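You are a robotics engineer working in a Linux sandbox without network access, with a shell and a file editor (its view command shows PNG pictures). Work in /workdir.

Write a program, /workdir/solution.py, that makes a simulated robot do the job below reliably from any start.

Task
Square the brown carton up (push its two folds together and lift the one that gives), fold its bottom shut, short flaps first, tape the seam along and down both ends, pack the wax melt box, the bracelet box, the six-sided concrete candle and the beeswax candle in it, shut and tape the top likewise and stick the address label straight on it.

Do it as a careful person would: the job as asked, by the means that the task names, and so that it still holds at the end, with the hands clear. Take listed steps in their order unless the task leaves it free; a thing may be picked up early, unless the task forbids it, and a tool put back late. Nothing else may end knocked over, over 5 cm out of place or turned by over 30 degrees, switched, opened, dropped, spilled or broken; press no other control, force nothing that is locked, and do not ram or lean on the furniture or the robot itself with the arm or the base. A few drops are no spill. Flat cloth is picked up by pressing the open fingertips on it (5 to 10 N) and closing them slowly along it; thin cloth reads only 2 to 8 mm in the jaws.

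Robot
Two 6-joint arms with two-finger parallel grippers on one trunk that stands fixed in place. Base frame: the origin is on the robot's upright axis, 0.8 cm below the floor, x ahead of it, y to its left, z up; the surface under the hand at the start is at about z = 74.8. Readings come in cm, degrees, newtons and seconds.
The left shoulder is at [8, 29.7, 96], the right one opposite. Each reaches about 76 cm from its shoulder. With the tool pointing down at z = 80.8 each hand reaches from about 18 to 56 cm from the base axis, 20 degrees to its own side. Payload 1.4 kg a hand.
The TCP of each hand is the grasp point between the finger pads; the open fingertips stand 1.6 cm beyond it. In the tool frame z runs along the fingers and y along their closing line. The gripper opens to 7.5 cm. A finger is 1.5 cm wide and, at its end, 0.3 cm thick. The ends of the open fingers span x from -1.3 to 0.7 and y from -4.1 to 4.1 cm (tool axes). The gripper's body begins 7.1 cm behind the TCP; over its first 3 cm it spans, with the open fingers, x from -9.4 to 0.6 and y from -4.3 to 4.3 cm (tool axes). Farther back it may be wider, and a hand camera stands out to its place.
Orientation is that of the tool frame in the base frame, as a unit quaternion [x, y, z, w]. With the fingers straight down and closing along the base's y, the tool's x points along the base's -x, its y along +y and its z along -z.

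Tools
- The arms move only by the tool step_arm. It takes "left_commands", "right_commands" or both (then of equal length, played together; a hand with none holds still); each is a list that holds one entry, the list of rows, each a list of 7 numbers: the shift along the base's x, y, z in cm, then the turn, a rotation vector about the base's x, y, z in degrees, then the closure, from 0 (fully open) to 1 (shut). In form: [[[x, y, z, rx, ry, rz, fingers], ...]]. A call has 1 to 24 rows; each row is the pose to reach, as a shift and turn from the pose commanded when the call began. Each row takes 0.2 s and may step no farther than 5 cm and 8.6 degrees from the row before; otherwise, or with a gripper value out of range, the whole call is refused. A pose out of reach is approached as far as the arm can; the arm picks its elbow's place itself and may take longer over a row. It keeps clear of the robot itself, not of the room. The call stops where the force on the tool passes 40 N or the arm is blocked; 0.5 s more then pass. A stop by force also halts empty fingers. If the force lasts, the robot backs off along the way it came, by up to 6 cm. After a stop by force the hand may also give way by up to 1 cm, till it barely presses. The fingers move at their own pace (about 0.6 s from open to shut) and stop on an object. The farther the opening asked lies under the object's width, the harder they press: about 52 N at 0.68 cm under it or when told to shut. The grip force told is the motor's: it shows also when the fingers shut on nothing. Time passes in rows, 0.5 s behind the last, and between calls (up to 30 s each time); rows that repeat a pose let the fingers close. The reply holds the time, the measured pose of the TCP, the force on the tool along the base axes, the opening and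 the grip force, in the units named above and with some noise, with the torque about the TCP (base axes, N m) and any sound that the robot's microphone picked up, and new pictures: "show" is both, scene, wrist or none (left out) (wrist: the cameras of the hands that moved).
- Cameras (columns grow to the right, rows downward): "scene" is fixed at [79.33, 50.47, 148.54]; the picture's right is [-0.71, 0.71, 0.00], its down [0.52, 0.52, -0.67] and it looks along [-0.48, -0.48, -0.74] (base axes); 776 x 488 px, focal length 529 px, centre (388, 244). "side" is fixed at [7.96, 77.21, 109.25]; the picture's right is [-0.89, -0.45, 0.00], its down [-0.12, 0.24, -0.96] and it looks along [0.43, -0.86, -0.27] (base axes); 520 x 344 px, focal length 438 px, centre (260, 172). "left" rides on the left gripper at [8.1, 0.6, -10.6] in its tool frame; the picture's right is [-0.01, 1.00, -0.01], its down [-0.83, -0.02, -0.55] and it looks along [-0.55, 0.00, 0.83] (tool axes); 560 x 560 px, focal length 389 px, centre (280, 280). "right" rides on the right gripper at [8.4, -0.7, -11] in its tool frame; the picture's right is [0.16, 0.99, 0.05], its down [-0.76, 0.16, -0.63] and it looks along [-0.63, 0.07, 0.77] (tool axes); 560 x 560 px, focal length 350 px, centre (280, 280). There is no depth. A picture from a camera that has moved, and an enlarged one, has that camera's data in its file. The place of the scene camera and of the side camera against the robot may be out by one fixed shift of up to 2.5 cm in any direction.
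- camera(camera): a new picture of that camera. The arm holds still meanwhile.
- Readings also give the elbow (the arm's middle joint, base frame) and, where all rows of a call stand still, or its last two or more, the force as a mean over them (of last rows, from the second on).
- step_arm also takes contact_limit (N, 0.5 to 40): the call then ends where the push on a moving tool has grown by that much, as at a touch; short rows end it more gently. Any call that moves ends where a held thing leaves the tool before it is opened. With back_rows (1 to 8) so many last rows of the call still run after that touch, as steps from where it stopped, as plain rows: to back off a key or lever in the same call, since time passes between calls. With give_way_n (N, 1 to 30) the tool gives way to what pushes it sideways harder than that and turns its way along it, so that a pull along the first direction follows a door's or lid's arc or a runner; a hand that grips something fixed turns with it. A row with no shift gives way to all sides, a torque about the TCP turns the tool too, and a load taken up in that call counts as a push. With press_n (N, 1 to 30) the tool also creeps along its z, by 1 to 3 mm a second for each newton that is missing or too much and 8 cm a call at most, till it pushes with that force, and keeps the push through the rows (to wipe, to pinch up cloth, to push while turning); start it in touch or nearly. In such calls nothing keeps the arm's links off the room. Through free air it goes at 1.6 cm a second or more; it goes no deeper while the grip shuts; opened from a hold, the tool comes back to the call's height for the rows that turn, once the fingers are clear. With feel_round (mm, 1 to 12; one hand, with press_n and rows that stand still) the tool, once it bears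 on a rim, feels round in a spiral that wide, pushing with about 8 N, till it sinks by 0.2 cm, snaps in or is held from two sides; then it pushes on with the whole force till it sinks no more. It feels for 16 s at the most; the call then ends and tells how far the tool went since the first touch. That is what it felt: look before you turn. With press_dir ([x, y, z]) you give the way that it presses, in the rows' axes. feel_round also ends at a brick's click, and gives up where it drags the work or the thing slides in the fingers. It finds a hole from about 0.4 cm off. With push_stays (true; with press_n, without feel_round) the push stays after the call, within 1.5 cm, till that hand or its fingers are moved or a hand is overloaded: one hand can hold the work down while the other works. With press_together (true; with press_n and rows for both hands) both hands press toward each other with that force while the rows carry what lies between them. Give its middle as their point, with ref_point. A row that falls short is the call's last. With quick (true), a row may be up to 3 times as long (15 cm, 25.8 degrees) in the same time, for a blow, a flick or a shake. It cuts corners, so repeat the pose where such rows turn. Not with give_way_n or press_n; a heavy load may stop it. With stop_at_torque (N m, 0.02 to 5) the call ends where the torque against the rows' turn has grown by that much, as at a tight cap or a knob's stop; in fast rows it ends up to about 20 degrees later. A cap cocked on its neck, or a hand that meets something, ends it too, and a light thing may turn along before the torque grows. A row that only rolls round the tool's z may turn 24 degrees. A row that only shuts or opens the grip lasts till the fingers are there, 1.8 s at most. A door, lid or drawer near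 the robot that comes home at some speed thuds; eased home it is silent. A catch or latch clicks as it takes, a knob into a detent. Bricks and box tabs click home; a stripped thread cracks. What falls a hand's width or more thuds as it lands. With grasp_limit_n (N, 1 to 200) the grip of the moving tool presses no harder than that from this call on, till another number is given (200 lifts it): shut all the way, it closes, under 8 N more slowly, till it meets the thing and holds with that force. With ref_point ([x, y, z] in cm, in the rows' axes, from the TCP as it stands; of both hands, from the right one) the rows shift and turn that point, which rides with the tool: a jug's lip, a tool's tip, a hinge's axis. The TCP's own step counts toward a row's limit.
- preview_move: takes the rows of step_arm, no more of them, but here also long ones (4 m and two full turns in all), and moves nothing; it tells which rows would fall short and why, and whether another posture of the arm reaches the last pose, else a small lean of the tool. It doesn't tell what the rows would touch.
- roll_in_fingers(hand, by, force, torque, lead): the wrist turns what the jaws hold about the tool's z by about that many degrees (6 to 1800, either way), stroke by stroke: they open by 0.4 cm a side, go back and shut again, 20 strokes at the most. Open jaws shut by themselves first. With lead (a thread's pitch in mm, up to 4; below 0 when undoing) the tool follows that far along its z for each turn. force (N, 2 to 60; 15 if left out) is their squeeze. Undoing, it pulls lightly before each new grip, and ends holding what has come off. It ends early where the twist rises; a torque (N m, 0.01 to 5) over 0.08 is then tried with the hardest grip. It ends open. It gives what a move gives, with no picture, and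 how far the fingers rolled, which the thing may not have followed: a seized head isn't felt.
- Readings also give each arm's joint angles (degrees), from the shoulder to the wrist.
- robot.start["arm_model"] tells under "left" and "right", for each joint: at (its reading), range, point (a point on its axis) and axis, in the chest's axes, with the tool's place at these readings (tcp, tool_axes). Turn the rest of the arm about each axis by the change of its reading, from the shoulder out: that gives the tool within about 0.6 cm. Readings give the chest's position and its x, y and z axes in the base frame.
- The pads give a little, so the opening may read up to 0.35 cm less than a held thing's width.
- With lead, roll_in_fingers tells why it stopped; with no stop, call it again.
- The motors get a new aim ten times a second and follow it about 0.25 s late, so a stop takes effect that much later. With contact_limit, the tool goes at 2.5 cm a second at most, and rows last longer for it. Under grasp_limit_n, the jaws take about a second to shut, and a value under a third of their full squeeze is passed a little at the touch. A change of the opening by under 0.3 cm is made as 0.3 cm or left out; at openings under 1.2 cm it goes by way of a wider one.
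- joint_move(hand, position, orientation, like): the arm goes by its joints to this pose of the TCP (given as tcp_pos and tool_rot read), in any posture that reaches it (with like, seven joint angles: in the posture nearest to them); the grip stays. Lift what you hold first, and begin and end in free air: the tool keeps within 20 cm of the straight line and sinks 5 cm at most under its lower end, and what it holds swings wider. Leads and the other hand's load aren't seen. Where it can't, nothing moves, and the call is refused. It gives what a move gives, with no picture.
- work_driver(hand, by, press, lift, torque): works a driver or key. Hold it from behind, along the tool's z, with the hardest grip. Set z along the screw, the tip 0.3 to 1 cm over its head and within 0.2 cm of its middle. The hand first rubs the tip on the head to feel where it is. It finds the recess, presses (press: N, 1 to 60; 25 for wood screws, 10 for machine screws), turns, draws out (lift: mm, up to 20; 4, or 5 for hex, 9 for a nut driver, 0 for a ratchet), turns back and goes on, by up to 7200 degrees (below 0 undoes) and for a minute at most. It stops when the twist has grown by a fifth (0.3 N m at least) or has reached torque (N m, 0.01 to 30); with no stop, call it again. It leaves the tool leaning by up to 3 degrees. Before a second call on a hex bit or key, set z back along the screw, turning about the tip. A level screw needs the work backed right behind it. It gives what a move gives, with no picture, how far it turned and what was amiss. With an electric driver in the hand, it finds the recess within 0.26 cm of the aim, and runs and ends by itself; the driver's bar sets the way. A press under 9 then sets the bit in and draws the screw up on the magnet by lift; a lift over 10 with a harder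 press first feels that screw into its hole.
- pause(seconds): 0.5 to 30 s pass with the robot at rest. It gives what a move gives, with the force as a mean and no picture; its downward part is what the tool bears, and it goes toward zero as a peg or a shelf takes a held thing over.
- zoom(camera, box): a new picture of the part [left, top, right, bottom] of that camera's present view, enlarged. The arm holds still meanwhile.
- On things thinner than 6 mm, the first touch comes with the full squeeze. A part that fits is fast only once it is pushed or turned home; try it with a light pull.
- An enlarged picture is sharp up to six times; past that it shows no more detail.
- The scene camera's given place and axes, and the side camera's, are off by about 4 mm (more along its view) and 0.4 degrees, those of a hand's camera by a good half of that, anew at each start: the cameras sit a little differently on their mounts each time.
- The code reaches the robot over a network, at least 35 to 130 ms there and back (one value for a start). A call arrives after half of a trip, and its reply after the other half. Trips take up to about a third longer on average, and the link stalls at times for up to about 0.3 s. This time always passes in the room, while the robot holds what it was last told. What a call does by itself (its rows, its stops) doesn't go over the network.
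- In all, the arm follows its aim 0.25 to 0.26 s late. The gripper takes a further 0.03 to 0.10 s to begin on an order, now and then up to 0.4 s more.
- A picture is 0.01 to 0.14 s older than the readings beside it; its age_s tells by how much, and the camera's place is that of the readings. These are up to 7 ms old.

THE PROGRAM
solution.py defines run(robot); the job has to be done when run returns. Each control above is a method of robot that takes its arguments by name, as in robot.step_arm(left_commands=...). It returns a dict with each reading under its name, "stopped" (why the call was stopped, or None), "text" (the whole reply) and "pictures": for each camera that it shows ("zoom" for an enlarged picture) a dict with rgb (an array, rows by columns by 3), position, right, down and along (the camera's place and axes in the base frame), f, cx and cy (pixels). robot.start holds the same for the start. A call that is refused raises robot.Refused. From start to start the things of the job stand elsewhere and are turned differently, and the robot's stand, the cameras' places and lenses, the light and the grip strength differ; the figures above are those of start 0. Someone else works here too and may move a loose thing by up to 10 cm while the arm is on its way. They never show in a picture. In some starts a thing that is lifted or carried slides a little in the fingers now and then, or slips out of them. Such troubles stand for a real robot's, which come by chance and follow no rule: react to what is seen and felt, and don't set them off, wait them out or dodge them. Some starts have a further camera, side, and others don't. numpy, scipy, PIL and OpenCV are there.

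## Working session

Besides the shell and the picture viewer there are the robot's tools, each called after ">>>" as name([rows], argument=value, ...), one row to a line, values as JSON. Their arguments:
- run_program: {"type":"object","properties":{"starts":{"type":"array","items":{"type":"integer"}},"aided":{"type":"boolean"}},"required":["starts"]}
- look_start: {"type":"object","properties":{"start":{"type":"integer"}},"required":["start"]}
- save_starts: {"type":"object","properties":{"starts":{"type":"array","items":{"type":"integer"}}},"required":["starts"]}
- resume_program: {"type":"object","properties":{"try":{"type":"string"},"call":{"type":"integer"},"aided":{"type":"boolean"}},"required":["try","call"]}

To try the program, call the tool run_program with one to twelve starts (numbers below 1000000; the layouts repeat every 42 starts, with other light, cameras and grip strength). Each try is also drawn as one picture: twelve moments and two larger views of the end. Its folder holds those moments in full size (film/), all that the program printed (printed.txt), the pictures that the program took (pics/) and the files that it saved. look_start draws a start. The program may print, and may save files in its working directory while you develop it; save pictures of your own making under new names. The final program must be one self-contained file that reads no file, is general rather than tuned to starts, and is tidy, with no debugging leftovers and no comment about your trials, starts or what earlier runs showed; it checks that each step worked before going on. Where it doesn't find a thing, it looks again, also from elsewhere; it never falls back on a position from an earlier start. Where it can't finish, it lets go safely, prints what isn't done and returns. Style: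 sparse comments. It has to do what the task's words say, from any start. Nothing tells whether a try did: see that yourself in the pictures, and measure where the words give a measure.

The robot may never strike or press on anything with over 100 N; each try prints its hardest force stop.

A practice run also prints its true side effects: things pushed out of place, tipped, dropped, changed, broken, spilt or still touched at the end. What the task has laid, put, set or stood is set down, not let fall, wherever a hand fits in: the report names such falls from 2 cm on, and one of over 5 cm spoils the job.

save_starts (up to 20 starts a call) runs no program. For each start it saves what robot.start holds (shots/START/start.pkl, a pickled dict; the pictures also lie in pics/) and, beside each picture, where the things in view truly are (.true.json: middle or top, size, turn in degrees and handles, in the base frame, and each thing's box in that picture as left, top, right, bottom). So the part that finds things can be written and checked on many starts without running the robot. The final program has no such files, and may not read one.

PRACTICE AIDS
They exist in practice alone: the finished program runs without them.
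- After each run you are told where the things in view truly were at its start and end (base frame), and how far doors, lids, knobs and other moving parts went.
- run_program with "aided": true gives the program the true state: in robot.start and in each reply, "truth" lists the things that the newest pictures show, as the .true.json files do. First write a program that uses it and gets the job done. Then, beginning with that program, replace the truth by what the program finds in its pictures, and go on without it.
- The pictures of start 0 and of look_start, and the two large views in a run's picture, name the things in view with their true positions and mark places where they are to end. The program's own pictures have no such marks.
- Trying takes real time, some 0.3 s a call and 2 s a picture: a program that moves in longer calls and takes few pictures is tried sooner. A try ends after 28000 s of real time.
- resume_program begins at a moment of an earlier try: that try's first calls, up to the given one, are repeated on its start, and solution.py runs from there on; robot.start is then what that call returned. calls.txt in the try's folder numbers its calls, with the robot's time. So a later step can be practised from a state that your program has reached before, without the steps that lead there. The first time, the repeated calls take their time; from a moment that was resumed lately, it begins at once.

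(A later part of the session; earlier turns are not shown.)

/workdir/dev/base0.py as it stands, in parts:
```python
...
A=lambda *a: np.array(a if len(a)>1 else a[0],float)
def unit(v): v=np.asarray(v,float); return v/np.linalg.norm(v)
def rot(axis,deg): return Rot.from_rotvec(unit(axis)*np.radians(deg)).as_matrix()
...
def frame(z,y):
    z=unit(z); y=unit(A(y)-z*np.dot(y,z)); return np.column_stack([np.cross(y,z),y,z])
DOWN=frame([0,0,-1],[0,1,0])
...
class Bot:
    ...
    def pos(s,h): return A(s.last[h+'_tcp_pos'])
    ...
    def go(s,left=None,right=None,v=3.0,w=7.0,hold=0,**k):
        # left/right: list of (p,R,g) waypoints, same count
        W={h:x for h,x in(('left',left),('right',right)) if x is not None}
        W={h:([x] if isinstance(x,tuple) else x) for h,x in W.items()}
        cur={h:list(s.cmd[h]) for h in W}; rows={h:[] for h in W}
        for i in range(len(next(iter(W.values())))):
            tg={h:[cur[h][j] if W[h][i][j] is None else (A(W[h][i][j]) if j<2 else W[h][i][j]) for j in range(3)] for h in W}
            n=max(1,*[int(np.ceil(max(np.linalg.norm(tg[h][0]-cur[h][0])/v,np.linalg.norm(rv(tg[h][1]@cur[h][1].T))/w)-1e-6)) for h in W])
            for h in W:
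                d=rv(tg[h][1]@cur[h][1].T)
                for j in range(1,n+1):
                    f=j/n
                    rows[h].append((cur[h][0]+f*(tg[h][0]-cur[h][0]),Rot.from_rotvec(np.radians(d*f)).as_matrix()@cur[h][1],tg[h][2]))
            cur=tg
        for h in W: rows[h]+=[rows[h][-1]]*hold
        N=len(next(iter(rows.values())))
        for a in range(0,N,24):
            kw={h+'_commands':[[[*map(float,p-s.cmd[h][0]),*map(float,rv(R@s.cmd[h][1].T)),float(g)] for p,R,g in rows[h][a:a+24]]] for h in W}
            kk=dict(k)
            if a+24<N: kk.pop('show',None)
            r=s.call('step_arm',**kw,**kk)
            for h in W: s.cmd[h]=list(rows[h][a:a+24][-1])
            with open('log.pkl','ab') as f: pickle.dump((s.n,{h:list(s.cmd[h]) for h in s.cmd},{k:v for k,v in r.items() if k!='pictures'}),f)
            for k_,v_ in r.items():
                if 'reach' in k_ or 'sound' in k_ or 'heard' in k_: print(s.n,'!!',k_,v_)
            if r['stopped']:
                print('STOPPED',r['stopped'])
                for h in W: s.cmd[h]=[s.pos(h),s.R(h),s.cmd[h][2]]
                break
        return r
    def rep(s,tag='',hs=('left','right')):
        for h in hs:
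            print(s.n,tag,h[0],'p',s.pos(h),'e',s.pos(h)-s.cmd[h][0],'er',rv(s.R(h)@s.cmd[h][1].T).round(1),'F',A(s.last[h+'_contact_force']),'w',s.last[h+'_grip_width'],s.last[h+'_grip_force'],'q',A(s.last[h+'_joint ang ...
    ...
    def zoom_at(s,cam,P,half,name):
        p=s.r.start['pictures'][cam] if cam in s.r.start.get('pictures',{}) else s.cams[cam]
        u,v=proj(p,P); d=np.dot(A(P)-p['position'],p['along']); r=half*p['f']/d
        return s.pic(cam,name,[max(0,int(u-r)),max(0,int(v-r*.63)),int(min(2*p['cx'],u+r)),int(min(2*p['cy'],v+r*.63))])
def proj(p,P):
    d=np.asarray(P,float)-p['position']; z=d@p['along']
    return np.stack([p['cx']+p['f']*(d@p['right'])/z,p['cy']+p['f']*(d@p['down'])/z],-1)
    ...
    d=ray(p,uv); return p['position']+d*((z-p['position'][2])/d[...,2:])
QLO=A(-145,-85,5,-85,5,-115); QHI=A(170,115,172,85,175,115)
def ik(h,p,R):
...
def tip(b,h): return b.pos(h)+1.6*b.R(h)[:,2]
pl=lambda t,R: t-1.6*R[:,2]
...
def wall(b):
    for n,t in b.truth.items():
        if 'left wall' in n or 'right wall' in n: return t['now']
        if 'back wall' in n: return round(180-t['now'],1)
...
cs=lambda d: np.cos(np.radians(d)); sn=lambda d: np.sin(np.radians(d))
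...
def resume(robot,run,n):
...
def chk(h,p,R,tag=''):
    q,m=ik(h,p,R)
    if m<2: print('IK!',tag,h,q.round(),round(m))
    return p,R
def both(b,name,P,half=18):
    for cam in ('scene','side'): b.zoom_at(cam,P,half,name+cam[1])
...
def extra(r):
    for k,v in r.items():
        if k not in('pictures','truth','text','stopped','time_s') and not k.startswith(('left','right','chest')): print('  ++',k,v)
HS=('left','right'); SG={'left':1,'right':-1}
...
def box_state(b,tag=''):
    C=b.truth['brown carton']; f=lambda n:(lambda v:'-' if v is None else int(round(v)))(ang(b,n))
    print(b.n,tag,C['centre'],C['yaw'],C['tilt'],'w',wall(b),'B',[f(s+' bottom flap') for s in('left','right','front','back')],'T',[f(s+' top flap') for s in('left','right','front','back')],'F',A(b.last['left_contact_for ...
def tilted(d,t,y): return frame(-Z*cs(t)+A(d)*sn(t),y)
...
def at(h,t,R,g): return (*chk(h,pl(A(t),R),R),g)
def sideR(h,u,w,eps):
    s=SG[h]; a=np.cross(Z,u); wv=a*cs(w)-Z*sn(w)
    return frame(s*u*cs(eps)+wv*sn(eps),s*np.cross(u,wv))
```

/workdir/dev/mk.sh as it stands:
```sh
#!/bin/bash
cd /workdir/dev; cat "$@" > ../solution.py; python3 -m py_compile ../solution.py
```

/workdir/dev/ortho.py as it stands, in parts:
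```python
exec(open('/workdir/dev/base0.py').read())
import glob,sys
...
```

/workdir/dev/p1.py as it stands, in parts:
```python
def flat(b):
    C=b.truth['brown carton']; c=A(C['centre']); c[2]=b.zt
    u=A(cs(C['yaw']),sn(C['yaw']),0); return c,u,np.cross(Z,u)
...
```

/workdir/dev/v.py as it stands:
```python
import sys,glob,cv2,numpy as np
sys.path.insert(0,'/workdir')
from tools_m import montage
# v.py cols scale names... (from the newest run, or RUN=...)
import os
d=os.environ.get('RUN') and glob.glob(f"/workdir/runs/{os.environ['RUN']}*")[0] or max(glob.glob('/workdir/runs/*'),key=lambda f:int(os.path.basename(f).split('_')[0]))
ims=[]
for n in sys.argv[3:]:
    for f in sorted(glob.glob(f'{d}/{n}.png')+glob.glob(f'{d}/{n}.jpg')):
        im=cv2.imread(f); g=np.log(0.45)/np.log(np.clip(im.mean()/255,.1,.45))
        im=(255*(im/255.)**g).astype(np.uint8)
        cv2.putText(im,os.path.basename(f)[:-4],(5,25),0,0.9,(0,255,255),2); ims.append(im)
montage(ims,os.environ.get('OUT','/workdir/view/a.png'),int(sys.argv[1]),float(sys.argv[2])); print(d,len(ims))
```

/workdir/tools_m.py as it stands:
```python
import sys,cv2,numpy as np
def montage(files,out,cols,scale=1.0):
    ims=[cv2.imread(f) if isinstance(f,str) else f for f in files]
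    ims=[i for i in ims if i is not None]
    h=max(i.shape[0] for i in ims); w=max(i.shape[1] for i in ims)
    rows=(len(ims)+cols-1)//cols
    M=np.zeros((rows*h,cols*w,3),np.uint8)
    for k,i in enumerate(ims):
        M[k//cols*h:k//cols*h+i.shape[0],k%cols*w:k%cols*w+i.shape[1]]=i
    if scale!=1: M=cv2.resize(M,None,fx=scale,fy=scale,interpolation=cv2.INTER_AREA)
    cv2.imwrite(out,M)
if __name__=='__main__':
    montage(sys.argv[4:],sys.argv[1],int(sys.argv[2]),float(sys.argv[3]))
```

>>> resume_program(try="022_start0", call=35, aided=true)

```text
start 0: the program ran to its end; ended at 102 s after 19 calls; force stops 0; side effects: none; picture: runs/024_start0/film.png
truly, at the start (base frame, cm): brown carton middle [42.5, 2.2, 75.0], turned -105.0 degrees; wax melt box middle [27.2, 27.2, 76.1], turned -126.0 degrees; brown carton inside top [37.9, 3.4, 82.6], turned -105.0 degrees; bracelet box middle [52.2, 29.0, 76.2], turned 141.0 degrees; six-sided concrete candle middle [38.9, 31.5, 77.0], turned 159.0 degrees; beeswax candle middle [33.1, 36.9, 78.6], turned -90.0 degrees; address label middle [43.3, -48.4, 82.3], turned -105.0 degrees; brown carton back bottom flap middle [29.7, -9.9, 75.9], turned to 0.0 degrees (shut 90.0, open 0.0); brown carton right bottom flap middle [29.3, -12.9, 75.2], turned to -0.0 degrees (shut 90.0, open 0.0); brown carton back wall middle [38.6, -12.3, 75.9], turned to 178.0 degrees (shut 90.0, open 0.0); brown carton front bottom flap middle [33.7, 4.5, 75.0], turned to 0.0 degrees (shut 90.0, open 0.0); brown carton left bottom flap middle [34.8, 7.4, 75.6], turned to 0.0 degrees (shut 90.0, open 0.0); brown carton left wall middle [43.3, 5.1, 75.6], turned to 2.0 degrees (shut 90.0, open 0.0);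 brown carton back top flap middle [47.4, -14.7, 75.9], turned to 0.0 degrees (shut 90.0, open 0.0); brown carton front top flap middle [51.3, -0.2, 75.0], turned to 0.0 degrees (shut 90.0, open 0.0); brown carton left top flap middle [51.7, 2.8, 75.6], turned to 0.0 degrees (shut 90.0, open 0.0)
truly, at the end (base frame, cm): brown carton middle [44.9, 9.0, 75.0], turned -87.0 degrees; wax melt box middle [27.2, 27.2, 76.1], turned -126.0 degrees; brown carton inside top [40.2, 8.8, 82.6], turned -87.0 degrees; bracelet box middle [52.6, 30.0, 76.2], turned 141.0 degrees; six-sided concrete candle middle [38.9, 31.5, 77.0], turned 159.0 degrees; beeswax candle middle [33.1, 36.9, 78.6], turned -90.0 degrees; address label middle [43.3, -48.4, 82.3], turned -105.0 degrees; brown carton back bottom flap middle [35.9, 4.6, 89.8], turned to 0.0 degrees (shut 90.0, open 0.0); brown carton back wall middle [45.1, 5.1, 89.8], turned to 105.5 degrees (shut 90.0, open 0.0); brown carton right bottom flap middle [36.7, -4.0, 82.3], turned to -0.0 degrees (shut 90.0, open 0.0); brown carton left bottom flap middle [35.7, 17.3, 82.4], turned to 0.0 degrees (shut 90.0, open 0.0); brown carton right wall middle [45.5, -3.6, 82.3], turned to 74.5 degrees (shut 90.0, open 0.0); brown carton left wall middle [44.5, 17.7, 82.4], turned to 74.5 degrees (shut 90.0, open 0.0); brown carton back top flap middle [54.2, 5.5, 89.9], turned to -1.2 degrees (shut 90.0, open 0.0); brown carton right top flap middle [54.2, -3.2, 82.3], turned to -0.0 degrees (shut 90.0, open 0.0); brown carton left top flap middle [53.2, 18.1, 82.4], turned to 1.3 degrees (shut 90.0, open 0.0)
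truly, parts that move: brown carton back bottom flap turns from 90 (shut) to 0 (open) degrees: 0 at the start, 0 to 0 on the way, 0 at the end; brown carton right bottom flap turns from 90 (shut) to 0 (open) degrees: -0 at the start, -0 to -0 on the way, -0 at the end; brown carton back wall turns from 90 (shut) to 0 (open) degrees: 178 at the start, 45 to 178 on the way, 105.5 at the end; brown carton front bottom flap turns from 90 (shut) to 0 (open) degrees: 0 at the start, 0 to 0.1 on the way, 0 at the end; brown carton left bottom flap turns from 90 (shut) to 0 (open) degrees: 0 at the start, 0 to 0 on the way, 0 at the end; brown carton left wall turns from 90 (shut) to 0 (open) degrees: 2 at the start, 2 to 135 on the way, 74.5 at the end; brown carton back top flap turns from 90 (shut) to 0 (open) degrees: 0 at the start, -1.4 to 0 on the way, -1.2 at the end; brown carton front top flap turns from 90 (shut) to 0 (open) degrees: 0 at the start, 0 to 0 on the way, 0 at the end
7] er [-4.5 20.5  7.7] F [-2.1 -4.8 20.3] w 5.29 0.1 q [ 60.  -8. 153.  -6. 122.  48.]
38  [44.9, 9.0, 75.0] -87.0 0 w 74.5 B [0, 0, 0, 0] T [1, '-', 0, -1] F [-0.  0.  2.] [-2. -5. 20.]
41 shut l p [26.39 18.28 86.55] e [-6.29  1.61  3.8 ] er [-0.9 17.   4.3] F [ 0.2 -3.3  0.4] w 0.0 5.5 q [ 57. -14. 154.  16. 140.  41.]
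41 shut r p [26.43 -6.79 86.01] e [-7.35 -2.49  3.26] er [-4.6 20.2  8. ] F [ -4.1 -10.2  16.4] w 0.0 10.8 q [ 60.  -8. 153.  -6. 122.  47.]
41  [44.9, 9.0, 75.0] -87.0 0 w 74.5 B [0, 0, 0, 0] T [1, 0, 0, -1] F [ 0. -3.  0.] [ -4. -10.  16.]
IK!  left [ 44.  15. 175. -72. 133.  20.] -3
42 sq [44.9, 9.0, 75.0] -87.0 0 w 74.5 B [0, 0, 0, 0] T [1, 0, 0, -1] F [ 1. -4.  2.] [-1. -6.  1.]
IK!  left [ 44.  15. 175. -72. 133.  20.] -3
43 mid l p [ 29.01  17.84 101.98] e [-5.84  1.38  3.85] er [-0.3 16.5  0.5] F [-0.9  1.  -1.4] w 0.0 5.3 q [27. -3. 97. 76. 96. 28.]
43 mid r p [ 29.5   -6.69 102.1 ] e [-5.94 -2.16  3.97] er [ 0.  16.6 -0.8] F [-4.9 -4.2 -4. ] w 0.0 11.5 q [43. 13. 80. 79. 97. 42.]
43  [44.9, 9.0, 75.0] -87.0 0 w 74.5 B [0, 0, 0, 0] T [1, 0, 0, -1] F [-1.  1. -1.] [-5. -4. -4.]
46  [44.9, 9.0, 75.0] -87.0 0 w 74.5 B [0, 0, 0, 0] T [1, 0, 0, -1] F [ 0. -0.  3.] [-5. -4. -4.]
47 re l p [ 27.83  17.86 100.7 ] e [-6.2   1.42  3.71] er [-0.4 17.7 -0.2] F [-0.5  0.2  0.5] w 0.0 0.0 q [ 54. -41. 142.  32. 136.  34.]
47  [44.9, 9.0, 75.0] -87.0 0 w 74.5 B [0, 0, 0, 0] T [1, 0, 0, -1] F [-0.  0.  0.] [-5. -4. -4.]
48  [44.9, 9.0, 75.0] -87.0 0 w 74.5 B [0, 0, 0, 0] T [1, 0, 0, -1] F [ 1.  1. -1.] [1. 5. 2.]
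49 re r p [ 28.45  -6.55 100.77] e [-6.16 -2.    3.78] er [-0.3 17.8  0.1] F [1.1 6.3 2.6] w 0.0 0.1 q [ 67. -14. 126.  30. 143.  45.]
49  [44.9, 9.0, 75.0] -87.0 0 w 74.5 B [0, 0, 0, 0] T [1, 0, 0, -1] F [1. 0. 0.] [1. 6. 3.]
50 up l p [ 35.06  14.98 104.74] e [-6.09  1.48  3.93] er [ 0.1 16.6  0.6] F [-6.   2.6 -4.4] w 0.0 0.0 q [28. 10. 77. 79. 97. 27.]
50 up r p [ 35.25  -9.5  104.87] e [-5.9  -2.    4.06] er [ 0.3 16.8 -0.9] F [-5.6 -3.  -5.2] w 0.0 0.0 q [35. 18. 67. 83. 99. 35.]
50  [44.9, 9.0, 75.0] -87.0 0 w 74.5 B [0, 0, 0, 0] T [1, 0, 0, -1] F [-6.  3. -4.] [-6. -3. -5.]
53  [44.9, 9.0, 75.0] -87.0 0 w 74.5 B [0, 0, 0, 0] T [1, 0, 0, -1] F [ 5. -2.  4.] [5. 6. 5.]
54 !! right hand out of reach, approached as far as the arm can row 7 (row 7: joint 4 at its end (1 is at the shoulder); short by 1.4 cm and 0.0 degrees)
54 stands [44.9, 9.0, 75.0] -87.0 0 w 74.5 B [0, 0, 0, 0] T [1, 0, 0, -1] F [-2.  0. -2.] [-2. -1. -2.]
CALL 54
```

```bash
cd /workdir; head -14 runs/024_start0/printed.txt | cut -c1-220; python3 dev/v.py 3 0.55 'in*' 'mid*' 'up*'
```

```text
35  [44.9, 9.0, 75.0] -87.0 0 w 74.5 B [0, 0, 0, 0] T [1, '-', 0, -1] F [-6. -4.  2.] [10.  2.  1.]
37 !! left hand out of reach, approached as far as the arm can row 12 (row 12: the arm would meet the robot's body; short by 1.3 cm and 3.0 degrees)
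37 !! right hand out of reach, approached as far as the arm can row 12 (row 12: the arm would meet the robot's body; short by 1.5 cm and 3.0 degrees)
37 pre l p [25.89 18.56 86.45] e [-1.89  2.2   3.51] er [ 0.5 10.9  2.1] F [ 0.3 -0.1  2.5] w 5.29 0.0 q [ 58. -14. 154.  19. 139.  42.]
37 pre r p [26.43 -7.05 85.89] e [-2.45 -2.43  2.95] er [-4.  12.8  5.2] F [-2.7 -4.8 21.5] w 5.29 0.0 q [ 60.  -8. 153.  -5. 122.  48.]
37  [44.9, 9.0, 75.0] -87.0 0 w 74.5 B [0, 0, 0, 0] T [1, '-', 0, -1] F [ 0. -0.  2.] [-3. -5. 22.]
38 !! left hand out of reach, approached as far as the arm can row 1 (row 1: the arm would meet the robot's body; short by 0.9 cm and 1.0 degrees)
38 !! right hand out of reach, approached as far as the arm can row 1 (row 1: the arm would meet the robot's body; short by 1.0 cm and 2.0 degrees)
38 in l p [26.36 18.23 86.64] e [-6.32  1.56  3.89] er [-1.1 17.4  4.5] F [-0.3  0.1  2.2] w 5.29 0.0 q [ 57. -14. 154.  17. 140.  42.]
38 in r p [26.4  -6.92 85.92] e [-7.38 -2.62  3.17] er [-4.5 20.5  7.7] F [-2.1 -4.8 20.3] w 5.29 0.1 q [ 60.  -8. 153.  -6. 122.  48.]
38  [44.9, 9.0, 75.0] -87.0 0 w 74.5 B [0, 0, 0, 0] T [1, '-', 0, -1] F [-0.  0.  2.] [-2. -5. 20.]
41 shut l p [26.39 18.28 86.55] e [-6.29  1.61  3.8 ] er [-0.9 17.   4.3] F [ 0.2 -3.3  0.4] w 0.0 5.5 q [ 57. -14. 154.  16. 140.  41.]
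41 shut r p [26.43 -6.79 86.01] e [-7.35 -2.49  3.26] er [-4.6 20.2  8. ] F [ -4.1 -10.2  16.4] w 0.0 10.8 q [ 60.  -8. 153.  -6. 122.  47.]
41  [44.9, 9.0, 75.0] -87.0 0 w 74.5 B [0, 0, 0, 0] T [1, 0, 0, -1] F [ 0. -3.  0.] [ -4. -10.  16.]
/workdir/runs/024_start0 6
```

View /workdir/view/a.png

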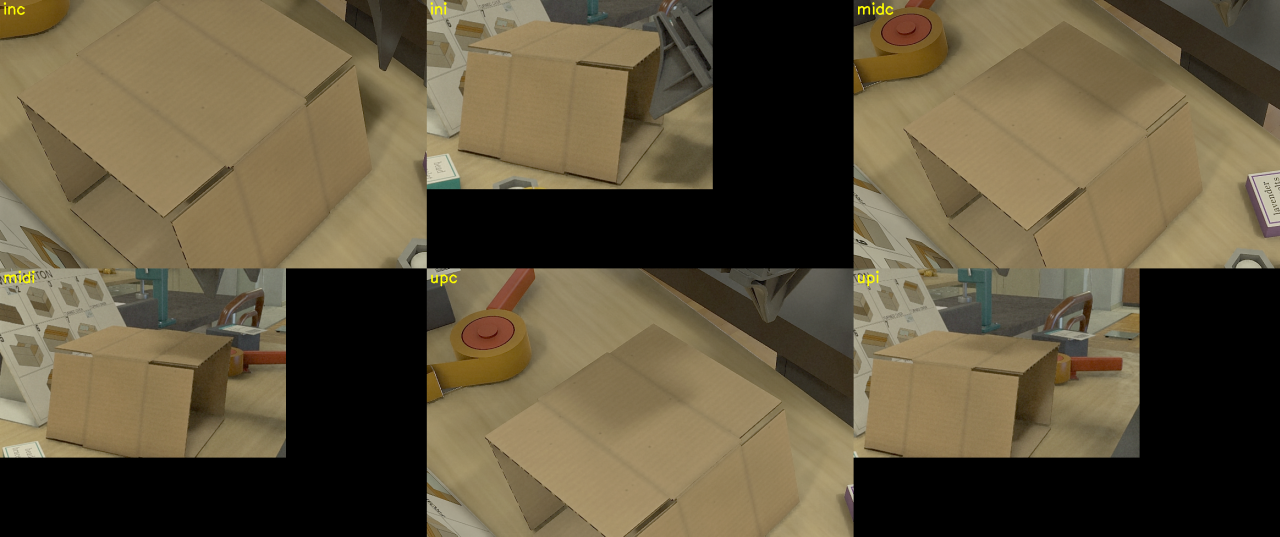

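```bash
cd /workdir; python3 - <<'E'
s=open('dev/base0.py').read()
s=s.replace("""            if r['stopped']:
                print('STOPPED',r['stopped'])""","""            if r['stopped'] or any('out of reach' in k_ for k_ in r):
                print('STOPPED',r['stopped'])""").replace("QHI=A(170,115,172,85,175,115)","QHI=A(170,115,150,85,175,115)")
open('dev/base0.py','w').write(s)
E
cat > dev/t2.py <<'E'
exec(open('/workdir/dev/base0.py').read())
u=-Y
def axR(h,u,w,eps,roll):
    R=sideR(h,u,w,eps); return rot(R[:,2],-SG[h]*roll)@R
for cx in (36,40,45,50):
  for cy in (0,5,9):
    best=[]
    for eps in (15,22,28):
      o=[]
      for w in range(0,91,15):
        for r0 in range(-150,60,15):
            m=min(ik(h,pl(A(cx,cy,74.8+z)-SG[h]*u*10.85,axR(h,u,w,eps,r0+f)),axR(h,u,w,eps,r0+f))[1] for h in HS for f,z in((0,7.8),(45,16),(90,13)))
            o.append((round(m),w,r0))
      best.append((eps,sorted(o)[-1]))
    print(cx,cy,best)
for f in (-90,-45,0,45,90):
  R=axR('left',u,45,22,f); print(f,ik('left',pl(A(45,20,83),R),R)[0].round(),R[:,0])
E
python3 dev/t2.py
```

```text
36 0 [(15, (11, 75, 30)), (22, (17, 90, 45)), (28, (23, 90, 45))]
36 5 [(15, (11, 90, 45)), (22, (17, 90, 45)), (28, (23, 90, 45))]
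36 9 [(15, (12, 75, 45)), (22, (16, 90, 45)), (28, (21, 90, 45))]
40 0 [(15, (11, 75, 15)), (22, (18, 75, 45)), (28, (24, 75, 45))]
40 5 [(15, (11, 90, 45)), (22, (17, 90, 45)), (28, (23, 90, 45))]
40 9 [(15, (11, 75, 45)), (22, (16, 75, 45)), (28, (22, 75, 45))]
45 0 [(15, (12, 45, 0)), (22, (19, 60, 0)), (28, (25, 75, -15))]
45 5 [(15, (10, 90, 45)), (22, (17, 90, 45)), (28, (23, 90, 45))]
45 9 [(15, (9, 75, 45)), (22, (16, 75, 45)), (28, (22, 75, 45))]
50 0 [(15, (12, 45, -15)), (22, (20, 45, -15)), (28, (25, 60, 15))]
50 5 [(15, (9, 75, 45)), (22, (16, 75, 45)), (28, (22, 75, 45))]
50 9 [(15, (8, 60, 45)), (22, (16, 75, 45)), (28, (22, 75, 45))]
-90 [-13.  44. 127.  -3.  16. 146.] [ 0.71 -0.    0.71]
-45 [ -11.   36.  133.   -6.   16. -164.] [0.96 0.26 0.04]
0 [ -10.   30.  131.   -3.   17. -114.] [ 0.66  0.37 -0.66]
45 [ -9.  32. 122.   3.  17. -69.] [-0.04  0.26 -0.96]
90 [-10.  39. 113.   9.  16. -27.] [-0.71  0.   -0.71]
```

```bash
cd /workdir; cat > dev/p2.py <<'E'
def axR(h,u,roll,w=60,eps=22):
    R=sideR(h,u,w,eps); return rot(R[:,2],-SG[h]*roll)@R
E
cat > dev/e11.py <<'E'
def run(robot):
    b=resume(robot,'022',35); b.zt=74.8
    c,u,a=flat(b)
    def st(tag):
        box_state(b,tag); print('    ',tip(b,'left').round(1),tip(b,'right').round(1),b.last['left_mean force'],b.last['right_mean force'])
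    P=lambda h,c,z,d,roll:at(h,c+Z*z-SG[h]*u*(10.85+d),axR(h,u,roll),1)
    b.go(**{h:(b.cmd[h][0]*A(1,1,0)+Z*93,None,None) for h in HS})
    b.go(**{h:[P(h,c,17,7,90),P(h,c,8,5,90)] for h in HS},hold=1); b.rep()
    b.go(**{h:P(h,c,8,.3,90) for h in HS},v=1,hold=2); st('near')
    K=dict(press_n=4,press_together=True)
    r=b.go(**{h:P(h,c,8,.3,90) for h in HS},hold=7,**K); st('press'); extra(r); both(b,'p',c+8*Z,25)
    for z in (9,10,12):
        b.go(**{h:P(h,c,z,.3,90) for h in HS},v=.5,hold=2,**K); st(z)
    for f,z in ((15,13.5),(30,15.5),(45,17),(60,17),(75,17),(90,15)):
        b.go(**{h:P(h,c-A(4,4,0)*f/90,z,.3,90+f) for h in HS},v=1,w=4,hold=2,**K); st(f)
    both(b,'q',c+12*Z,25)
E
dev/mk.sh base0.py p1.py p2.py e11.py
```

```text
(no output)
```

>>> resume_program(try="022_start0", call=35, aided=true)

```text
start 0: the program ran to its end; ended at 89 s after 17 calls; force stops 0; side effects: parcel carton back is still touched; picture: runs/025_start0/film.png
truly, at the start (base frame, cm): brown carton middle [42.5, 2.2, 75.0], turned -105.0 degrees; wax melt box middle [27.2, 27.2, 76.1], turned -126.0 degrees; brown carton inside top [37.9, 3.4, 82.6], turned -105.0 degrees; bracelet box middle [52.2, 29.0, 76.2], turned 141.0 degrees; six-sided concrete candle middle [38.9, 31.5, 77.0], turned 159.0 degrees; beeswax candle middle [33.1, 36.9, 78.6], turned -90.0 degrees; address label middle [43.3, -48.4, 82.3], turned -105.0 degrees; brown carton back bottom flap middle [29.7, -9.9, 75.9], turned to 0.0 degrees (shut 90.0, open 0.0); brown carton right bottom flap middle [29.3, -12.9, 75.2], turned to -0.0 degrees (shut 90.0, open 0.0); brown carton back wall middle [38.6, -12.3, 75.9], turned to 178.0 degrees (shut 90.0, open 0.0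); brown carton front bottom flap middle [33.7, 4.5, 75.0], turned to 0.0 degrees (shut 90.0, open 0.0); brown carton left bottom flap middle [34.8, 7.4, 75.6], turned to 0.0 degrees (shut 90.0, open 0.0); brown carton left wall middle [43.3, 5.1, 75.6], turned to 2.0 degrees (shut 90.0, open 0.0); brown carton back top flap middle [47.4, -14.7, 75.9], turned to 0.0 degrees (shut 90.0, open 0.0); brown carton front top flap middle [51.3, -0.2, 75.0], turned to 0.0 degrees (shut 90.0, open 0.0); brown carton left top flap middle [51.7, 2.8, 75.6], turned to 0.0 degrees (shut 90.0, open 0.0)
truly, at the end (base frame, cm): brown carton middle [42.9, 15.6, 75.0], turned -89.0 degrees; wax melt box middle [27.0, 26.7, 76.1], turned -130.0 degrees; brown carton inside top [38.2, 15.5, 82.6], turned -89.0 degrees; bracelet box middle [52.6, 30.6, 76.2], turned 143.0 degrees; six-sided concrete candle middle [38.9, 31.5, 77.0], turned 159.0 degrees; beeswax candle middle [32.3, 30.5, 78.6], turned -91.0 degrees; address label middle [43.3, -48.4, 82.3], turned -105.0 degrees; brown carton back wall middle [43.1, 6.3, 87.1], turned to 128.3 degrees (shut 90.0, open 0.0); brown carton back bottom flap middle [33.9, 6.2, 87.1], turned to 0.0 degrees (shut 90.0, open 0.0); brown carton right wall middle [43.1, 0.3, 80.9], turned to 51.7 degrees (shut 90.0, open 0.0); brown carton right bottom flap middle [34.4, 0.2, 80.9], turned to -0.0 degrees (shut 90.0, open 0.0); brown carton back top flap middle [52.2, 6.4, 87.2], turned to -1.0 degrees (shut 90.0, open 0.0); brown carton right top flap middle [51.9, 0.4, 80.9], turned to -0.0 degrees (shut 90.0, open 0.0); brown carton left wall middle [42.9, 21.6, 81.2], turned to 51.7 degrees (shut 90.0, open 0.0); brown carton left bottom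 flap middle [34.1, 21.5, 81.2], turned to 0.0 degrees (shut 90.0, open 0.0); brown carton front bottom flap middle [33.8, 15.5, 75.0], turned to 0.0 degrees (shut 90.0, open 0.0)
truly, parts that move: brown carton back bottom flap turns from 90 (shut) to 0 (open) degrees: 0 at the start, 0 to 0 on the way, 0 at the end; brown carton right bottom flap turns from 90 (shut) to 0 (open) degrees: -0 at the start, -0 to -0 on the way, -0 at the end; brown carton back wall turns from 90 (shut) to 0 (open) degrees: 178 at the start, 105 to 178 on the way, 128.3 at the end; brown carton front bottom flap turns from 90 (shut) to 0 (open) degrees: 0 at the start, 0 to 0 on the way, 0 at the end; brown carton left bottom flap turns from 90 (shut) to 0 (open) degrees: 0 at the start, 0 to 0 on the way, 0 at the end; brown carton left wall turns from 90 (shut) to 0 (open) degrees: 2 at the start, 2 to 75 on the way, 51.7 at the end; brown carton back top flap turns from 90 (shut) to 0 (open) degrees: 0 at the start, -1.2 to 0 on the way, -1 at the end; brown carton front top flap turns from 90 (shut) to 0 (open) degrees: 0 at the start, 0 to 0 on the way, 0 at the end
37  l p [42.61 26.35 84.17] e [-1.08  0.06  0.85] er [-1.1  6.1  0.9] F [-3.3  0.4  9.1] w 0.0 40.0 q [-18.  46.  97.  50.  20. -39.]
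37  r p [45.37 -8.23 83.57] e [-0.14  0.1   0.25] er [-0.  -0.2  0.2] F [-0.2 -0.7  3.5] w 0.0 36.1 q [  9.  42. 110. -12.  25.  11.]
38 near [44.8, 10.7, 75.0] -87.0 0 w 75.0 B [0, 0, 0, 0] T [1, 0, 0, -1] F [2. 5. 4.] [-1. -1.  2.]
     [43.1 19.9 83.2] [45.1 -2.3 82.9] [2.03, 4.53, 4.3] [-3.38, -2.24, 2.7]
39 press [44.8, 11.3, 75.0] -87.0 0 w 74.9 B [0, 0, 0, 0] T [1, 0, 0, -1] F [3. 7. 6.] [-4. -2.  3.]
     [43.3 19.4 83.3] [45.1 -1.7 82.9] [2.72, 6.55, 5.01] [-4.1, -2.5, 3.02]
42 9 [45.5, 11.7, 75.0] -82.0 0 w 73.4 B [0, 0, 0, 0] T [1, 0, 0, -1] F [3. 6. 1.] [-2. -3. -4.]
     [43.7 19.1 84. ] [45.4 -1.5 83.4] [3.45, 5.66, 0.36] [1.61, -2.22, -4.51]
43 10 [45.5, 12.6, 75.7] -82.0 4 w 64.2 B [0, 0, 0, 0] T [1, 0, 0, -1] F [ 4.  5. -3.] [ 2. -3. -4.]
     [44.4 18.9 84.7] [45.5 -1.1 84.4] [4.5, 5.31, -2.25] [0.06, -3.12, -4.5]
44 12 [45.3, 13.5, 76.9] -82.0 11 w 54.5 B [0, 0, 0, 0] T [1, 0, 0, -1] F [ 5.  4. -2.] [ 0. -4. -4.]
     [44.5 18.2 86.7] [45.3 -0.4 86.5] [4.2, 4.29, -2.49] [0.3, -2.1, -4.24]
45 15 [44.5, 13.3, 77.6] -81.0 14 w 50.5 B [0, 0, 0, 0] T [1, 0, 0, -1] F [ 1.  2. -3.] [ 2. -2. -4.]
     [43.8 17.  88.2] [44.8 -0.5 87.9] [4.31, 4.55, -2.71] [3.15, -0.68, -4.68]
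46 30 [43.1, 15.0, 75.0] -89.0 0 w 73.1 B [0, 0, 0, 0] T [1, 0, 0, -1] F [ 6.  3. -4.] [ 2. -0. -3.]
     [43.  15.5 90.2] [44.1 -0.3 90.1] [5.26, 2.92, -2.35] [3.68, 0.89, -3.2]
47 45 [43.1, 15.0, 75.0] -89.0 0 w 73.2 B [0, 0, 0, 0] T [1, 0, 0, -1] F [ 5.  3. -2.] [-1. -0. -2.]
     [42.4 13.9 91.8] [43.3 -0.  91.6] [5.18, 2.74, -2.18] [2.04, 0.45, -2.89]
48 60 [43.1, 15.0, 75.0] -89.0 0 w 71.9 B [0, 0, 0, 0] T [1, 0, 0, -1] F [ 4.  2. -2.] [ 6. -1. -3.]
     [41.8 12.4 91.8] [42.4  0.2 91.5] [4.93, 2.23, -2.47] [5.8, 0.78, -3.19]
49 75 [43.1, 15.0, 75.0] -89.0 0 w 64.9 B [0, 0, 0, 0] T [1, 0, 0, -1] F [ 3.  2. -1.] [ 2.  0. -3.]
     [41.1 11.  91.8] [41.6  0.2 91.6] [4.58, 1.76, -2.59] [4.64, 0.81, -3.1]
50 90 [42.9, 15.6, 75.0] -89.0 0 w 51.7 B [0, 0, 0, 0] T [1, 0, 0, -1] F [0. 2. 3.] [ 2. -3.  3.]
     [40.5  9.6 90. ] [40.9  0.2 90. ] [0.72, 2.16, 2.57] [0.91, -2.33, 3.56]
```

```bash
cd /workdir; cat >> dev/p2.py <<'E'
def flap_pose(H,u,psi,g,gam=30,d=5.0,back=0):
    a=np.cross(Z,u); e=-a*cs(psi)+Z*sn(psi)
    z=-e*cs(gam)-u*sn(gam); x=u*cs(gam)-e*sn(gam); R=np.column_stack([x,np.cross(z,x),z])
    return (*chk('right',H+d*e-back*z,R),g)
def stand(b,c1,u1,psi0=30):
    c,u,a=flat(b); th=wall(b); a1=np.cross(Z,u1)
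    H=c-5.35*a+15*cs(th)*u+(15*sn(th)+.5)*Z
    b.go(right=[flap_pose(H,u,psi0+15,0,back=8),flap_pose(H-2*Z,u,psi0,0,back=5)],hold=1); b.rep('pre',['right'])
    b.go(right=flap_pose(H-1*Z,u,psi0,0),v=1.5,hold=1); box_state(b,'in')
    b.go(right=flap_pose(H,u,psi0,1),hold=5,grasp_limit_n=15); box_state(b,'shut'); b.rep('shut',['right']); both(b,'p',c+10*Z,25)
    b.go(right=flap_pose(H+5*Z,u,psi0+10,1),v=1.5,hold=2); box_state(b,'up5')
    b.go(right=flap_pose(H+11*Z,u,psi0+25,1),v=1.5,hold=2); box_state(b,'up11')
    H1=c1+7.7*a1+18.2*Z
    for psi in (70,90,105):
        b.go(right=flap_pose(H1+7*Z-3*a1,u1,psi,1),v=1.5,w=4,hold=2); box_state(b,psi)
    both(b,'q',c1+15*Z,25); print('CALL',b.n)
E
cat > dev/t2.py <<'E'
exec(open('/workdir/dev/base0.py').read()); exec(open('/workdir/dev/p2.py').read())
q=lambda P:(ik('right',*P[:2])[0].round(),round(ik('right',*P[:2])[1]))
H=A(39.7,5,89.8)
for gam in (30,40):
  for psi,bk in ((45,8),(30,5),(30,0),(20,5),(10,5)): print(gam,psi,q(flap_pose(H,-Y,psi,0,gam,back=bk)))
  for hd in (40,55,70):
    u1=-A(cs(hd),sn(hd),0); H1=A(42,0,93)+7.7*np.cross(Z,u1)
    for psi in (70,90,110): print(gam,hd,psi,q(flap_pose(H1+3*Z,u1,psi,0,gam)))
E
python3 dev/t2.py | grep -v IK
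```

```text
30 45 (array([ 63.,  -4., 125.,   9., 109., -48.]), 25)
30 30 (array([ 68.,   5., 138., -22., 121., -57.]), 12)
30 30 (array([ 64.,  16., 131., -28., 117., -60.]), 19)
30 20 (array([ 72.,  13., 145., -45., 128., -66.]), 5)
30 10 (array([ 74.,  26., 148., -73., 133., -77.]), 2)
30 40 70 (array([ 39.,  26.,  72.,  51., 107., -11.]), 34)
30 40 90 (array([29., 29., 64., 58., 85., -9.]), 27)
30 40 110 (array([20., 36., 55., 65., 63., -9.]), 20)
30 55 70 (array([ 38.,  25.,  73.,  47.,  98., -25.]), 38)
30 55 90 (array([ 29.,  37.,  51.,  65.,  77., -23.]), 20)
30 55 110 (array([ 21.,  59.,  14.,  91.,  58., -24.]), -25)
30 70 70 (array([ 36.,  27.,  71.,  47.,  88., -38.]), 38)
30 70 90 (array([ 29.,  50.,  27.,  80.,  71., -37.]), -2)
30 70 110 (array([ 23.,  61.,  14.,  97.,  55., -39.]), -67)
40 45 (array([ 57., -10., 136.,  -2.,  96., -54.]), 14)
40 30 (array([ 63.,   1., 146., -34., 107., -62.]), 4)
40 30 (array([ 60.,  13., 138., -38., 105., -63.]), 12)
40 20 (array([ 66.,  10., 153., -57., 114., -70.]), -3)
40 10 (array([ 68.,  26., 155., -83., 118., -79.]), -5)
40 40 70 (array([ 39.,  16.,  89.,  33., 104., -14.]), 52)
40 40 90 (array([29., 19., 82., 40., 83., -9.]), 45)
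40 40 110 (array([19., 24., 77., 44., 62., -4.]), 41)
40 55 70 (array([ 36.,  17.,  88.,  31.,  92., -27.]), 54)
40 55 90 (array([ 27.,  25.,  72.,  46.,  73., -22.]), 39)
40 55 110 (array([ 20.,  39.,  53.,  61.,  54., -19.]), 24)
40 70 70 (array([ 34.,  19.,  85.,  33.,  80., -40.]), 52)
40 70 90 (array([ 27.,  35.,  57.,  57.,  64., -36.]), 28)
40 70 110 (array([ 21.,  60.,  14.,  89.,  49., -35.]), -33)
```

```bash
cd /workdir; cat > dev/e11.py <<'E'
def run(robot):
    b=resume(robot,'022',35); b.zt=74.8
    b.go(left=[(b.cmd['left'][0]+Z*15+Y*2,None,None),(A(30,38,97),DOWN,None)],right=[(b.cmd['right'][0]+Z*2,tilted(X,20,Y),None),(A(33,-5,99),tilted(X,20,Y),0)])
    stand(b,A(42,0,b.zt),-A(cs(40),sn(40),0))
E
dev/mk.sh base0.py p1.py p2.py e11.py
```

```text
(no output)
```

>>> resume_program(try="022_start0", call=35, aided=true)

```text
start 0: the program ran to its end; ended at 88 s after 13 calls; force stops 0; side effects: parcel carton back bottom is still touched; picture: runs/026_start0/film.png
truly, at the start (base frame, cm): brown carton middle [42.5, 2.2, 75.0], turned -105.0 degrees; wax melt box middle [27.2, 27.2, 76.1], turned -126.0 degrees; brown carton inside top [37.9, 3.4, 82.6], turned -105.0 degrees; bracelet box middle [52.2, 29.0, 76.2], turned 141.0 degrees; six-sided concrete candle middle [38.9, 31.5, 77.0], turned 159.0 degrees; beeswax candle middle [33.1, 36.9, 78.6], turned -90.0 degrees; address label middle [43.3, -48.4, 82.3], turned -105.0 degrees; brown carton back bottom flap middle [29.7, -9.9, 75.9], turned to 0.0 degrees (shut 90.0, open 0.0); brown carton right bottom flap middle [29.3, -12.9, 75.2], turned to -0.0 degrees (shut 90.0, open 0.0); brown carton back wall middle [38.6, -12.3, 75.9], turned to 178.0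 degrees (shut 90.0, open 0.0); brown carton front bottom flap middle [33.7, 4.5, 75.0], turned to 0.0 degrees (shut 90.0, open 0.0); brown carton left bottom flap middle [34.8, 7.4, 75.6], turned to 0.0 degrees (shut 90.0, open 0.0); brown carton left wall middle [43.3, 5.1, 75.6], turned to 2.0 degrees (shut 90.0, open 0.0); brown carton back top flap middle [47.4, -14.7, 75.9], turned to 0.0 degrees (shut 90.0, open 0.0); brown carton front top flap middle [51.3, -0.2, 75.0], turned to 0.0 degrees (shut 90.0, open 0.0); brown carton left top flap middle [51.7, 2.8, 75.6], turned to 0.0 degrees (shut 90.0, open 0.0)
truly, at the end (base frame, cm): brown carton middle [39.4, 11.1, 93.2], turned -137.0 degrees; wax melt box middle [27.2, 27.2, 76.1], turned -126.0 degrees; brown carton inside top [45.0, 5.0, 96.8], turned -137.0 degrees; bracelet box middle [52.6, 30.0, 76.2], turned 141.0 degrees; six-sided concrete candle middle [38.9, 31.5, 77.0], turned 159.0 degrees; beeswax candle middle [33.1, 36.9, 78.6], turned -91.0 degrees; address label middle [43.3, -48.4, 82.3], turned -105.0 degrees; brown carton back bottom flap middle [46.3, -3.9, 100.2], turned to -2.0 degrees (shut 90.0, open 0.0); brown carton right bottom flap middle [35.3, -4.0, 100.7], turned to -0.0 degrees (shut 90.0, open 0.0); brown carton back wall middle [45.5, -2.9, 91.2], turned to 109.7 degrees (shut 90.0, open 0.0); brown carton front bottom flap middle [40.2, 10.2, 102.2], turned to 0.0 degrees (shut 90.0, open 0.0); brown carton left bottom flap middle [51.0, 10.4, 101.0], turned to 0.0 degrees (shut 90.0, open 0.0); brown carton right wall middle [34.6, -3.1, 92.1], turned to 70.3 degrees (shut 90.0, open 0.0); brown carton left wall middle [50.3, 11.3, 92.3], turned to 70.3 degrees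 (shut 90.0, open 0.0); brown carton back top flap middle [44.8, -2.0, 82.1], turned to -1.2 degrees (shut 90.0, open 0.0); brown carton right top flap middle [33.9, -2.2, 83.4], turned to -0.0 degrees (shut 90.0, open 0.0)
truly, parts that move: brown carton back bottom flap turns from 90 (shut) to 0 (open) degrees: 0 at the start, -2 to 0 on the way, -2 at the end; brown carton right bottom flap turns from 90 (shut) to 0 (open) degrees: -0 at the start, -0 to -0 on the way, -0 at the end; brown carton back wall turns from 90 (shut) to 0 (open) degrees: 178 at the start, 105.4 to 178 on the way, 109.7 at the end; brown carton front bottom flap turns from 90 (shut) to 0 (open) degrees: 0 at the start, 0 to 0 on the way, 0 at the end; brown carton left bottom flap turns from 90 (shut) to 0 (open) degrees: 0 at the start, 0 to 0 on the way, 0 at the end; brown carton left wall turns from 90 (shut) to 0 (open) degrees: 2 at the start, 2 to 74.6 on the way, 70.3 at the end; brown carton back top flap turns from 90 (shut) to 0 (open) degrees: 0 at the start, -1.2 to 0 on the way, -1.2 at the end; brown carton front top flap turns from 90 (shut) to 0 (open) degrees: 0 at the start, 0 to 0 on the way, 0 at the end
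37 pre r p [31.64  1.75 92.26] e [-0.19 -0.05 -0.16] er [-0.4  1.2  0.4] F [ 0.3 -0.5  3.6] w 7.51 0.0 q [ 66.   6. 143. -28. 115. -60.]
38 in [44.9, 9.0, 75.0] -87.0 0 w 74.5 B [0, 0, 0, 0] T [1, 0, 0, -1] F [5. 2. 1.] [-3. -4.  2.]
39 shut [44.9, 9.0, 75.2] -87.0 2 w 74.5 B [0, 0, 0, 0] T [1, 0, 0, -1] F [4. 2. 2.] [-1. -1. -4.]
39 shut r p [35.32  4.23 92.08] e [-0.12 -0.26 -0.17] er [ 0.3  0.1 -0.5] F [-0.8 -1.4 -3.6] w 5.11 0.4 q [ 62.  14. 135. -30. 113. -62.]
42 up5 [44.2, 9.0, 78.6] -89.0 17 w 74.6 B [0, 0, 0, -2] T [1, 0, 0, -1] F [5. 2. 2.] [-0.  0. -4.]
43 up11 [34.5, 8.5, 84.8] -85.0 49 w 74.1 B [0, 0, 0, -2] T [1, 0, 0, -1] F [6. 2. 2.] [-5. -5. -3.]
44 70 [42.5, 8.1, 86.7] -136.0 67 w 69.3 B [0, 0, 0, -1] T [1, 0, 0, -1] F [5. 3. 2.] [-7. -7. -6.]
45 90 [40.5, 9.5, 89.9] -137.0 84 w 70.3 B [0, 0, 0, -1] T [1, 0, 0, -1] F [6. 2. 2.] [-9. -7. -7.]
46 105 [39.5, 11.1, 93.2] -137.0 97 w 70.3 B [0, 0, 0, -2] T [1, 0, 0, -1] F [6. 2. 2.] [-6. -2. -5.]
CALL 48
```

```bash
cd /workdir
cat > dev/e11.py <<'E'
def run(robot):
    b=resume(robot,'026',48); b.zt=74.8
    u1=-A(cs(40),sn(40),0); c1=A(38,-1,b.zt); H1=c1+7.7*np.cross(Z,u1)+18.2*Z
    b.go(right=flap_pose(H1+2*Z,u1,96,1),v=1.5,w=4,hold=2); box_state(b)
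    b.go(right=flap_pose(H1,u1,96,1),v=.5,hold=2); box_state(b); b.rep()
    b.go(right=(None,None,.3)); box_state(b)
    b.go(right=flap_pose(H1,u1,96,.3,back=7),hold=2); box_state(b); print('CALL',b.n)
    b.go(right=(A(25,-25,100),DOWN,1))
    cam=b.cams['side']; P=A(27,33,92); d=unit((P+Z*10-cam['position'])*A(1,1,0))
    for i,(y,g) in enumerate(((-d,1),(np.cross(Z,d),1),(np.cross(Z,d),0))):
        b.go(left=(P,frame(-Z,y),g),hold=4); p=b.zoom_at('side',P+Z*10,24,None)
        im=p['rgb'][...,::-1].copy(); im=(255*(im/255.)**.6).astype(np.uint8); im=cv2.resize(im,None,fx=2,fy=2); R=b.R('left'); O=b.pos('left')
        for s in range(-12,13,4):
            for z in range(-24,5,4):
                q=proj(p,O+R@(A(s,0,z) if i==0 else A(0,s,z)))*2; cv2.circle(im,tuple(int(v) for v in q),3 if s or z else 6,(0,0,255) if s>=0 else (255,0,0),-1)
        cv2.imwrite(f'h{i}.png',im[:,im.shape[1]//6:-im.shape[1]//6])
E
dev/mk.sh base0.py p1.py p2.py e11.py
```

```text
(no output)
```

>>> resume_program(try="026_start0", call=48, aided=true)

```text
start 0: the program ran to its end; ended at 106 s after 11 calls; force stops 0; side effects: none; picture: runs/027_start0/film.png
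truly, at the start (base frame, cm): brown carton middle [42.5, 2.2, 75.0], turned -105.0 degrees; wax melt box middle [27.2, 27.2, 76.1], turned -126.0 degrees; brown carton inside top [37.9, 3.4, 82.6], turned -105.0 degrees; bracelet box middle [52.2, 29.0, 76.2], turned 141.0 degrees; six-sided concrete candle middle [38.9, 31.5, 77.0], turned 159.0 degrees; beeswax candle middle [33.1, 36.9, 78.6], turned -90.0 degrees; address label middle [43.3, -48.4, 82.3], turned -105.0 degrees; brown carton back bottom flap middle [29.7, -9.9, 75.9], turned to 0.0 degrees (shut 90.0, open 0.0); brown carton right bottom flap middle [29.3, -12.9, 75.2], turned to -0.0 degrees (shut 90.0, open 0.0); brown carton back wall middle [38.6, -12.3, 75.9], turned to 178.0 degrees (shut 90.0, open 0.0); brown carton front bottom flap middle [33.7, 4.5, 75.0], turned to 0.0 degrees (shut 90.0, open 0.0); brown carton left bottom flap middle [34.8, 7.4, 75.6], turned to 0.0 degrees (shut 90.0, open 0.0); brown carton left wall middle [43.3, 5.1, 75.6], turned to 2.0 degrees (shut 90.0, open 0.0); brown carton back top flap middle [47.4, -14.7, 75.9], turned to 0.0 degrees (shut 90.0, open 0.0); brown carton front top flap middle [51.3, -0.2, 75.0], turned to 0.0 degrees (shut 90.0, open 0.0); brown carton left top flap middle [51.7, 2.8, 75.6], turned to 0.0 degrees (shut 90.0, open 0.0)
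truly, at the end (base frame, cm): brown carton middle [36.8, 8.8, 87.7], turned -137.0 degrees; wax melt box middle [27.2, 27.2, 76.1], turned -126.0 degrees; brown carton inside top [42.0, 3.2, 92.4], turned -137.0 degrees; bracelet box middle [52.6, 30.0, 76.2], turned 141.0 degrees; six-sided concrete candle middle [38.9, 31.5, 77.0], turned 159.0 degrees; beeswax candle middle [33.1, 36.9, 78.6], turned -91.0 degrees; address label middle [43.3, -48.4, 82.3], turned -105.0 degrees; brown carton right bottom flap middle [32.1, -5.4, 96.4], turned to -0.4 degrees (shut 90.0, open 0.0); brown carton right wall middle [32.1, -5.5, 87.7], turned to 70.8 degrees (shut 90.0, open 0.0); brown carton front bottom flap middle [36.8, 8.8, 96.8], turned to 0.0 degrees (shut 90.0, open 0.0); brown carton back bottom flap middle [43.1, -5.2, 96.8], turned to -0.5 degrees (shut 90.0, open 0.0); red tape gun middle [40.4, -32.9, 77.7], turned 29.0 degrees; brown carton front top flap middle [36.8, 8.7, 78.5], turned to 1.1 degrees (shut 90.0, open 0.0); brown carton back wall middle [43.1, -5.2, 87.7], turned to 109.2 degrees (shut 90.0, open 0.0); brown carton right top flap middle [32.1, -5.4, 78.9], turned to -0.1 degrees (shut 90.0, open 0.0); brown carton left wall middle [47.8, 9.0, 87.7], turned to 70.8 degrees (shut 90.0, open 0.0)
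truly, parts that move: brown carton back bottom flap turns from 90 (shut) to 0 (open) degrees: 0 at the start, -2 to 8.9 on the way, -0.5 at the end; brown carton right bottom flap turns from 90 (shut) to 0 (open) degrees: -0 at the start, -0.4 to -0 on the way, -0.4 at the end; brown carton back wall turns from 90 (shut) to 0 (open) degrees: 178 at the start, 105.4 to 178 on the way, 109.2 at the end; brown carton front bottom flap turns from 90 (shut) to 0 (open) degrees: 0 at the start, 0 to 0 on the way, 0 at the end; brown carton left bottom flap turns from 90 (shut) to 0 (open) degrees: 0 at the start, 0 to 0 on the way, 0 at the end; brown carton left wall turns from 90 (shut) to 0 (open) degrees: 2 at the start, 2 to 74.6 on the way, 70.8 at the end; brown carton back top flap turns from 90 (shut) to 0 (open) degrees: 0 at the start, -1.2 to 8.1 on the way, 1.3 at the end; brown carton front top flap turns from 90 (shut) to 0 (open) degrees: 0 at the start, 0 to 1.1 on the way, 1.1 at the end
49  [36.9, 7.9, 89.4] -137.0 97 w 70.3 B [0, 0, 0, 1] T [1, 0, '-', 1] F [5. 3. 2.] [-2. -4. 18.]
50  [38.3, 7.6, 90.0] -138.0 101 w 70.6 B [0, 0, 0, 9] T [1, 0, '-', 8] F [5. 1. 2.] [-5. -6. 15.]
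50  l p [30.11 38.05 96.98] e [ 0.11  0.05 -0.02] er [-0.6  0.3 -0.3] F [5.4 1.3 1.5] w 0.0 39.8 q [-16.   6. 101.  74.  90. -16.]
50  r p [44.53 -7.07 99.49] e [1.24 0.23 1.52] er [ 1.7 -3.9 -0.5] F [-4.9 -6.4 15.2] w 0.34 15.0 q [28. 18. 84. 45. 79. -8.]
51  [36.7, 9.5, 88.4] -138.0 93 w 70.8 B [0, 0, 0, 0] T [1, 0, '-', 1] F [5. 2. 2.] [-4. -3. -2.]
52  [36.8, 8.8, 87.7] -137.0 90 w 70.8 B [0, 0, 0, 0] T [1, 0, '-', 1] F [4. 2. 2.] [-0.  1. -4.]
CALL 52
```

```bash
cd /workdir; python3 dev/v.py 3 0.75 'h*'; tail -3 runs/026_start0/calls.txt
```

```text
/workdir/runs/027_start0 3
46 87.4 s step_arm
47 87.5 s zoom
48 87.6 s zoom
```

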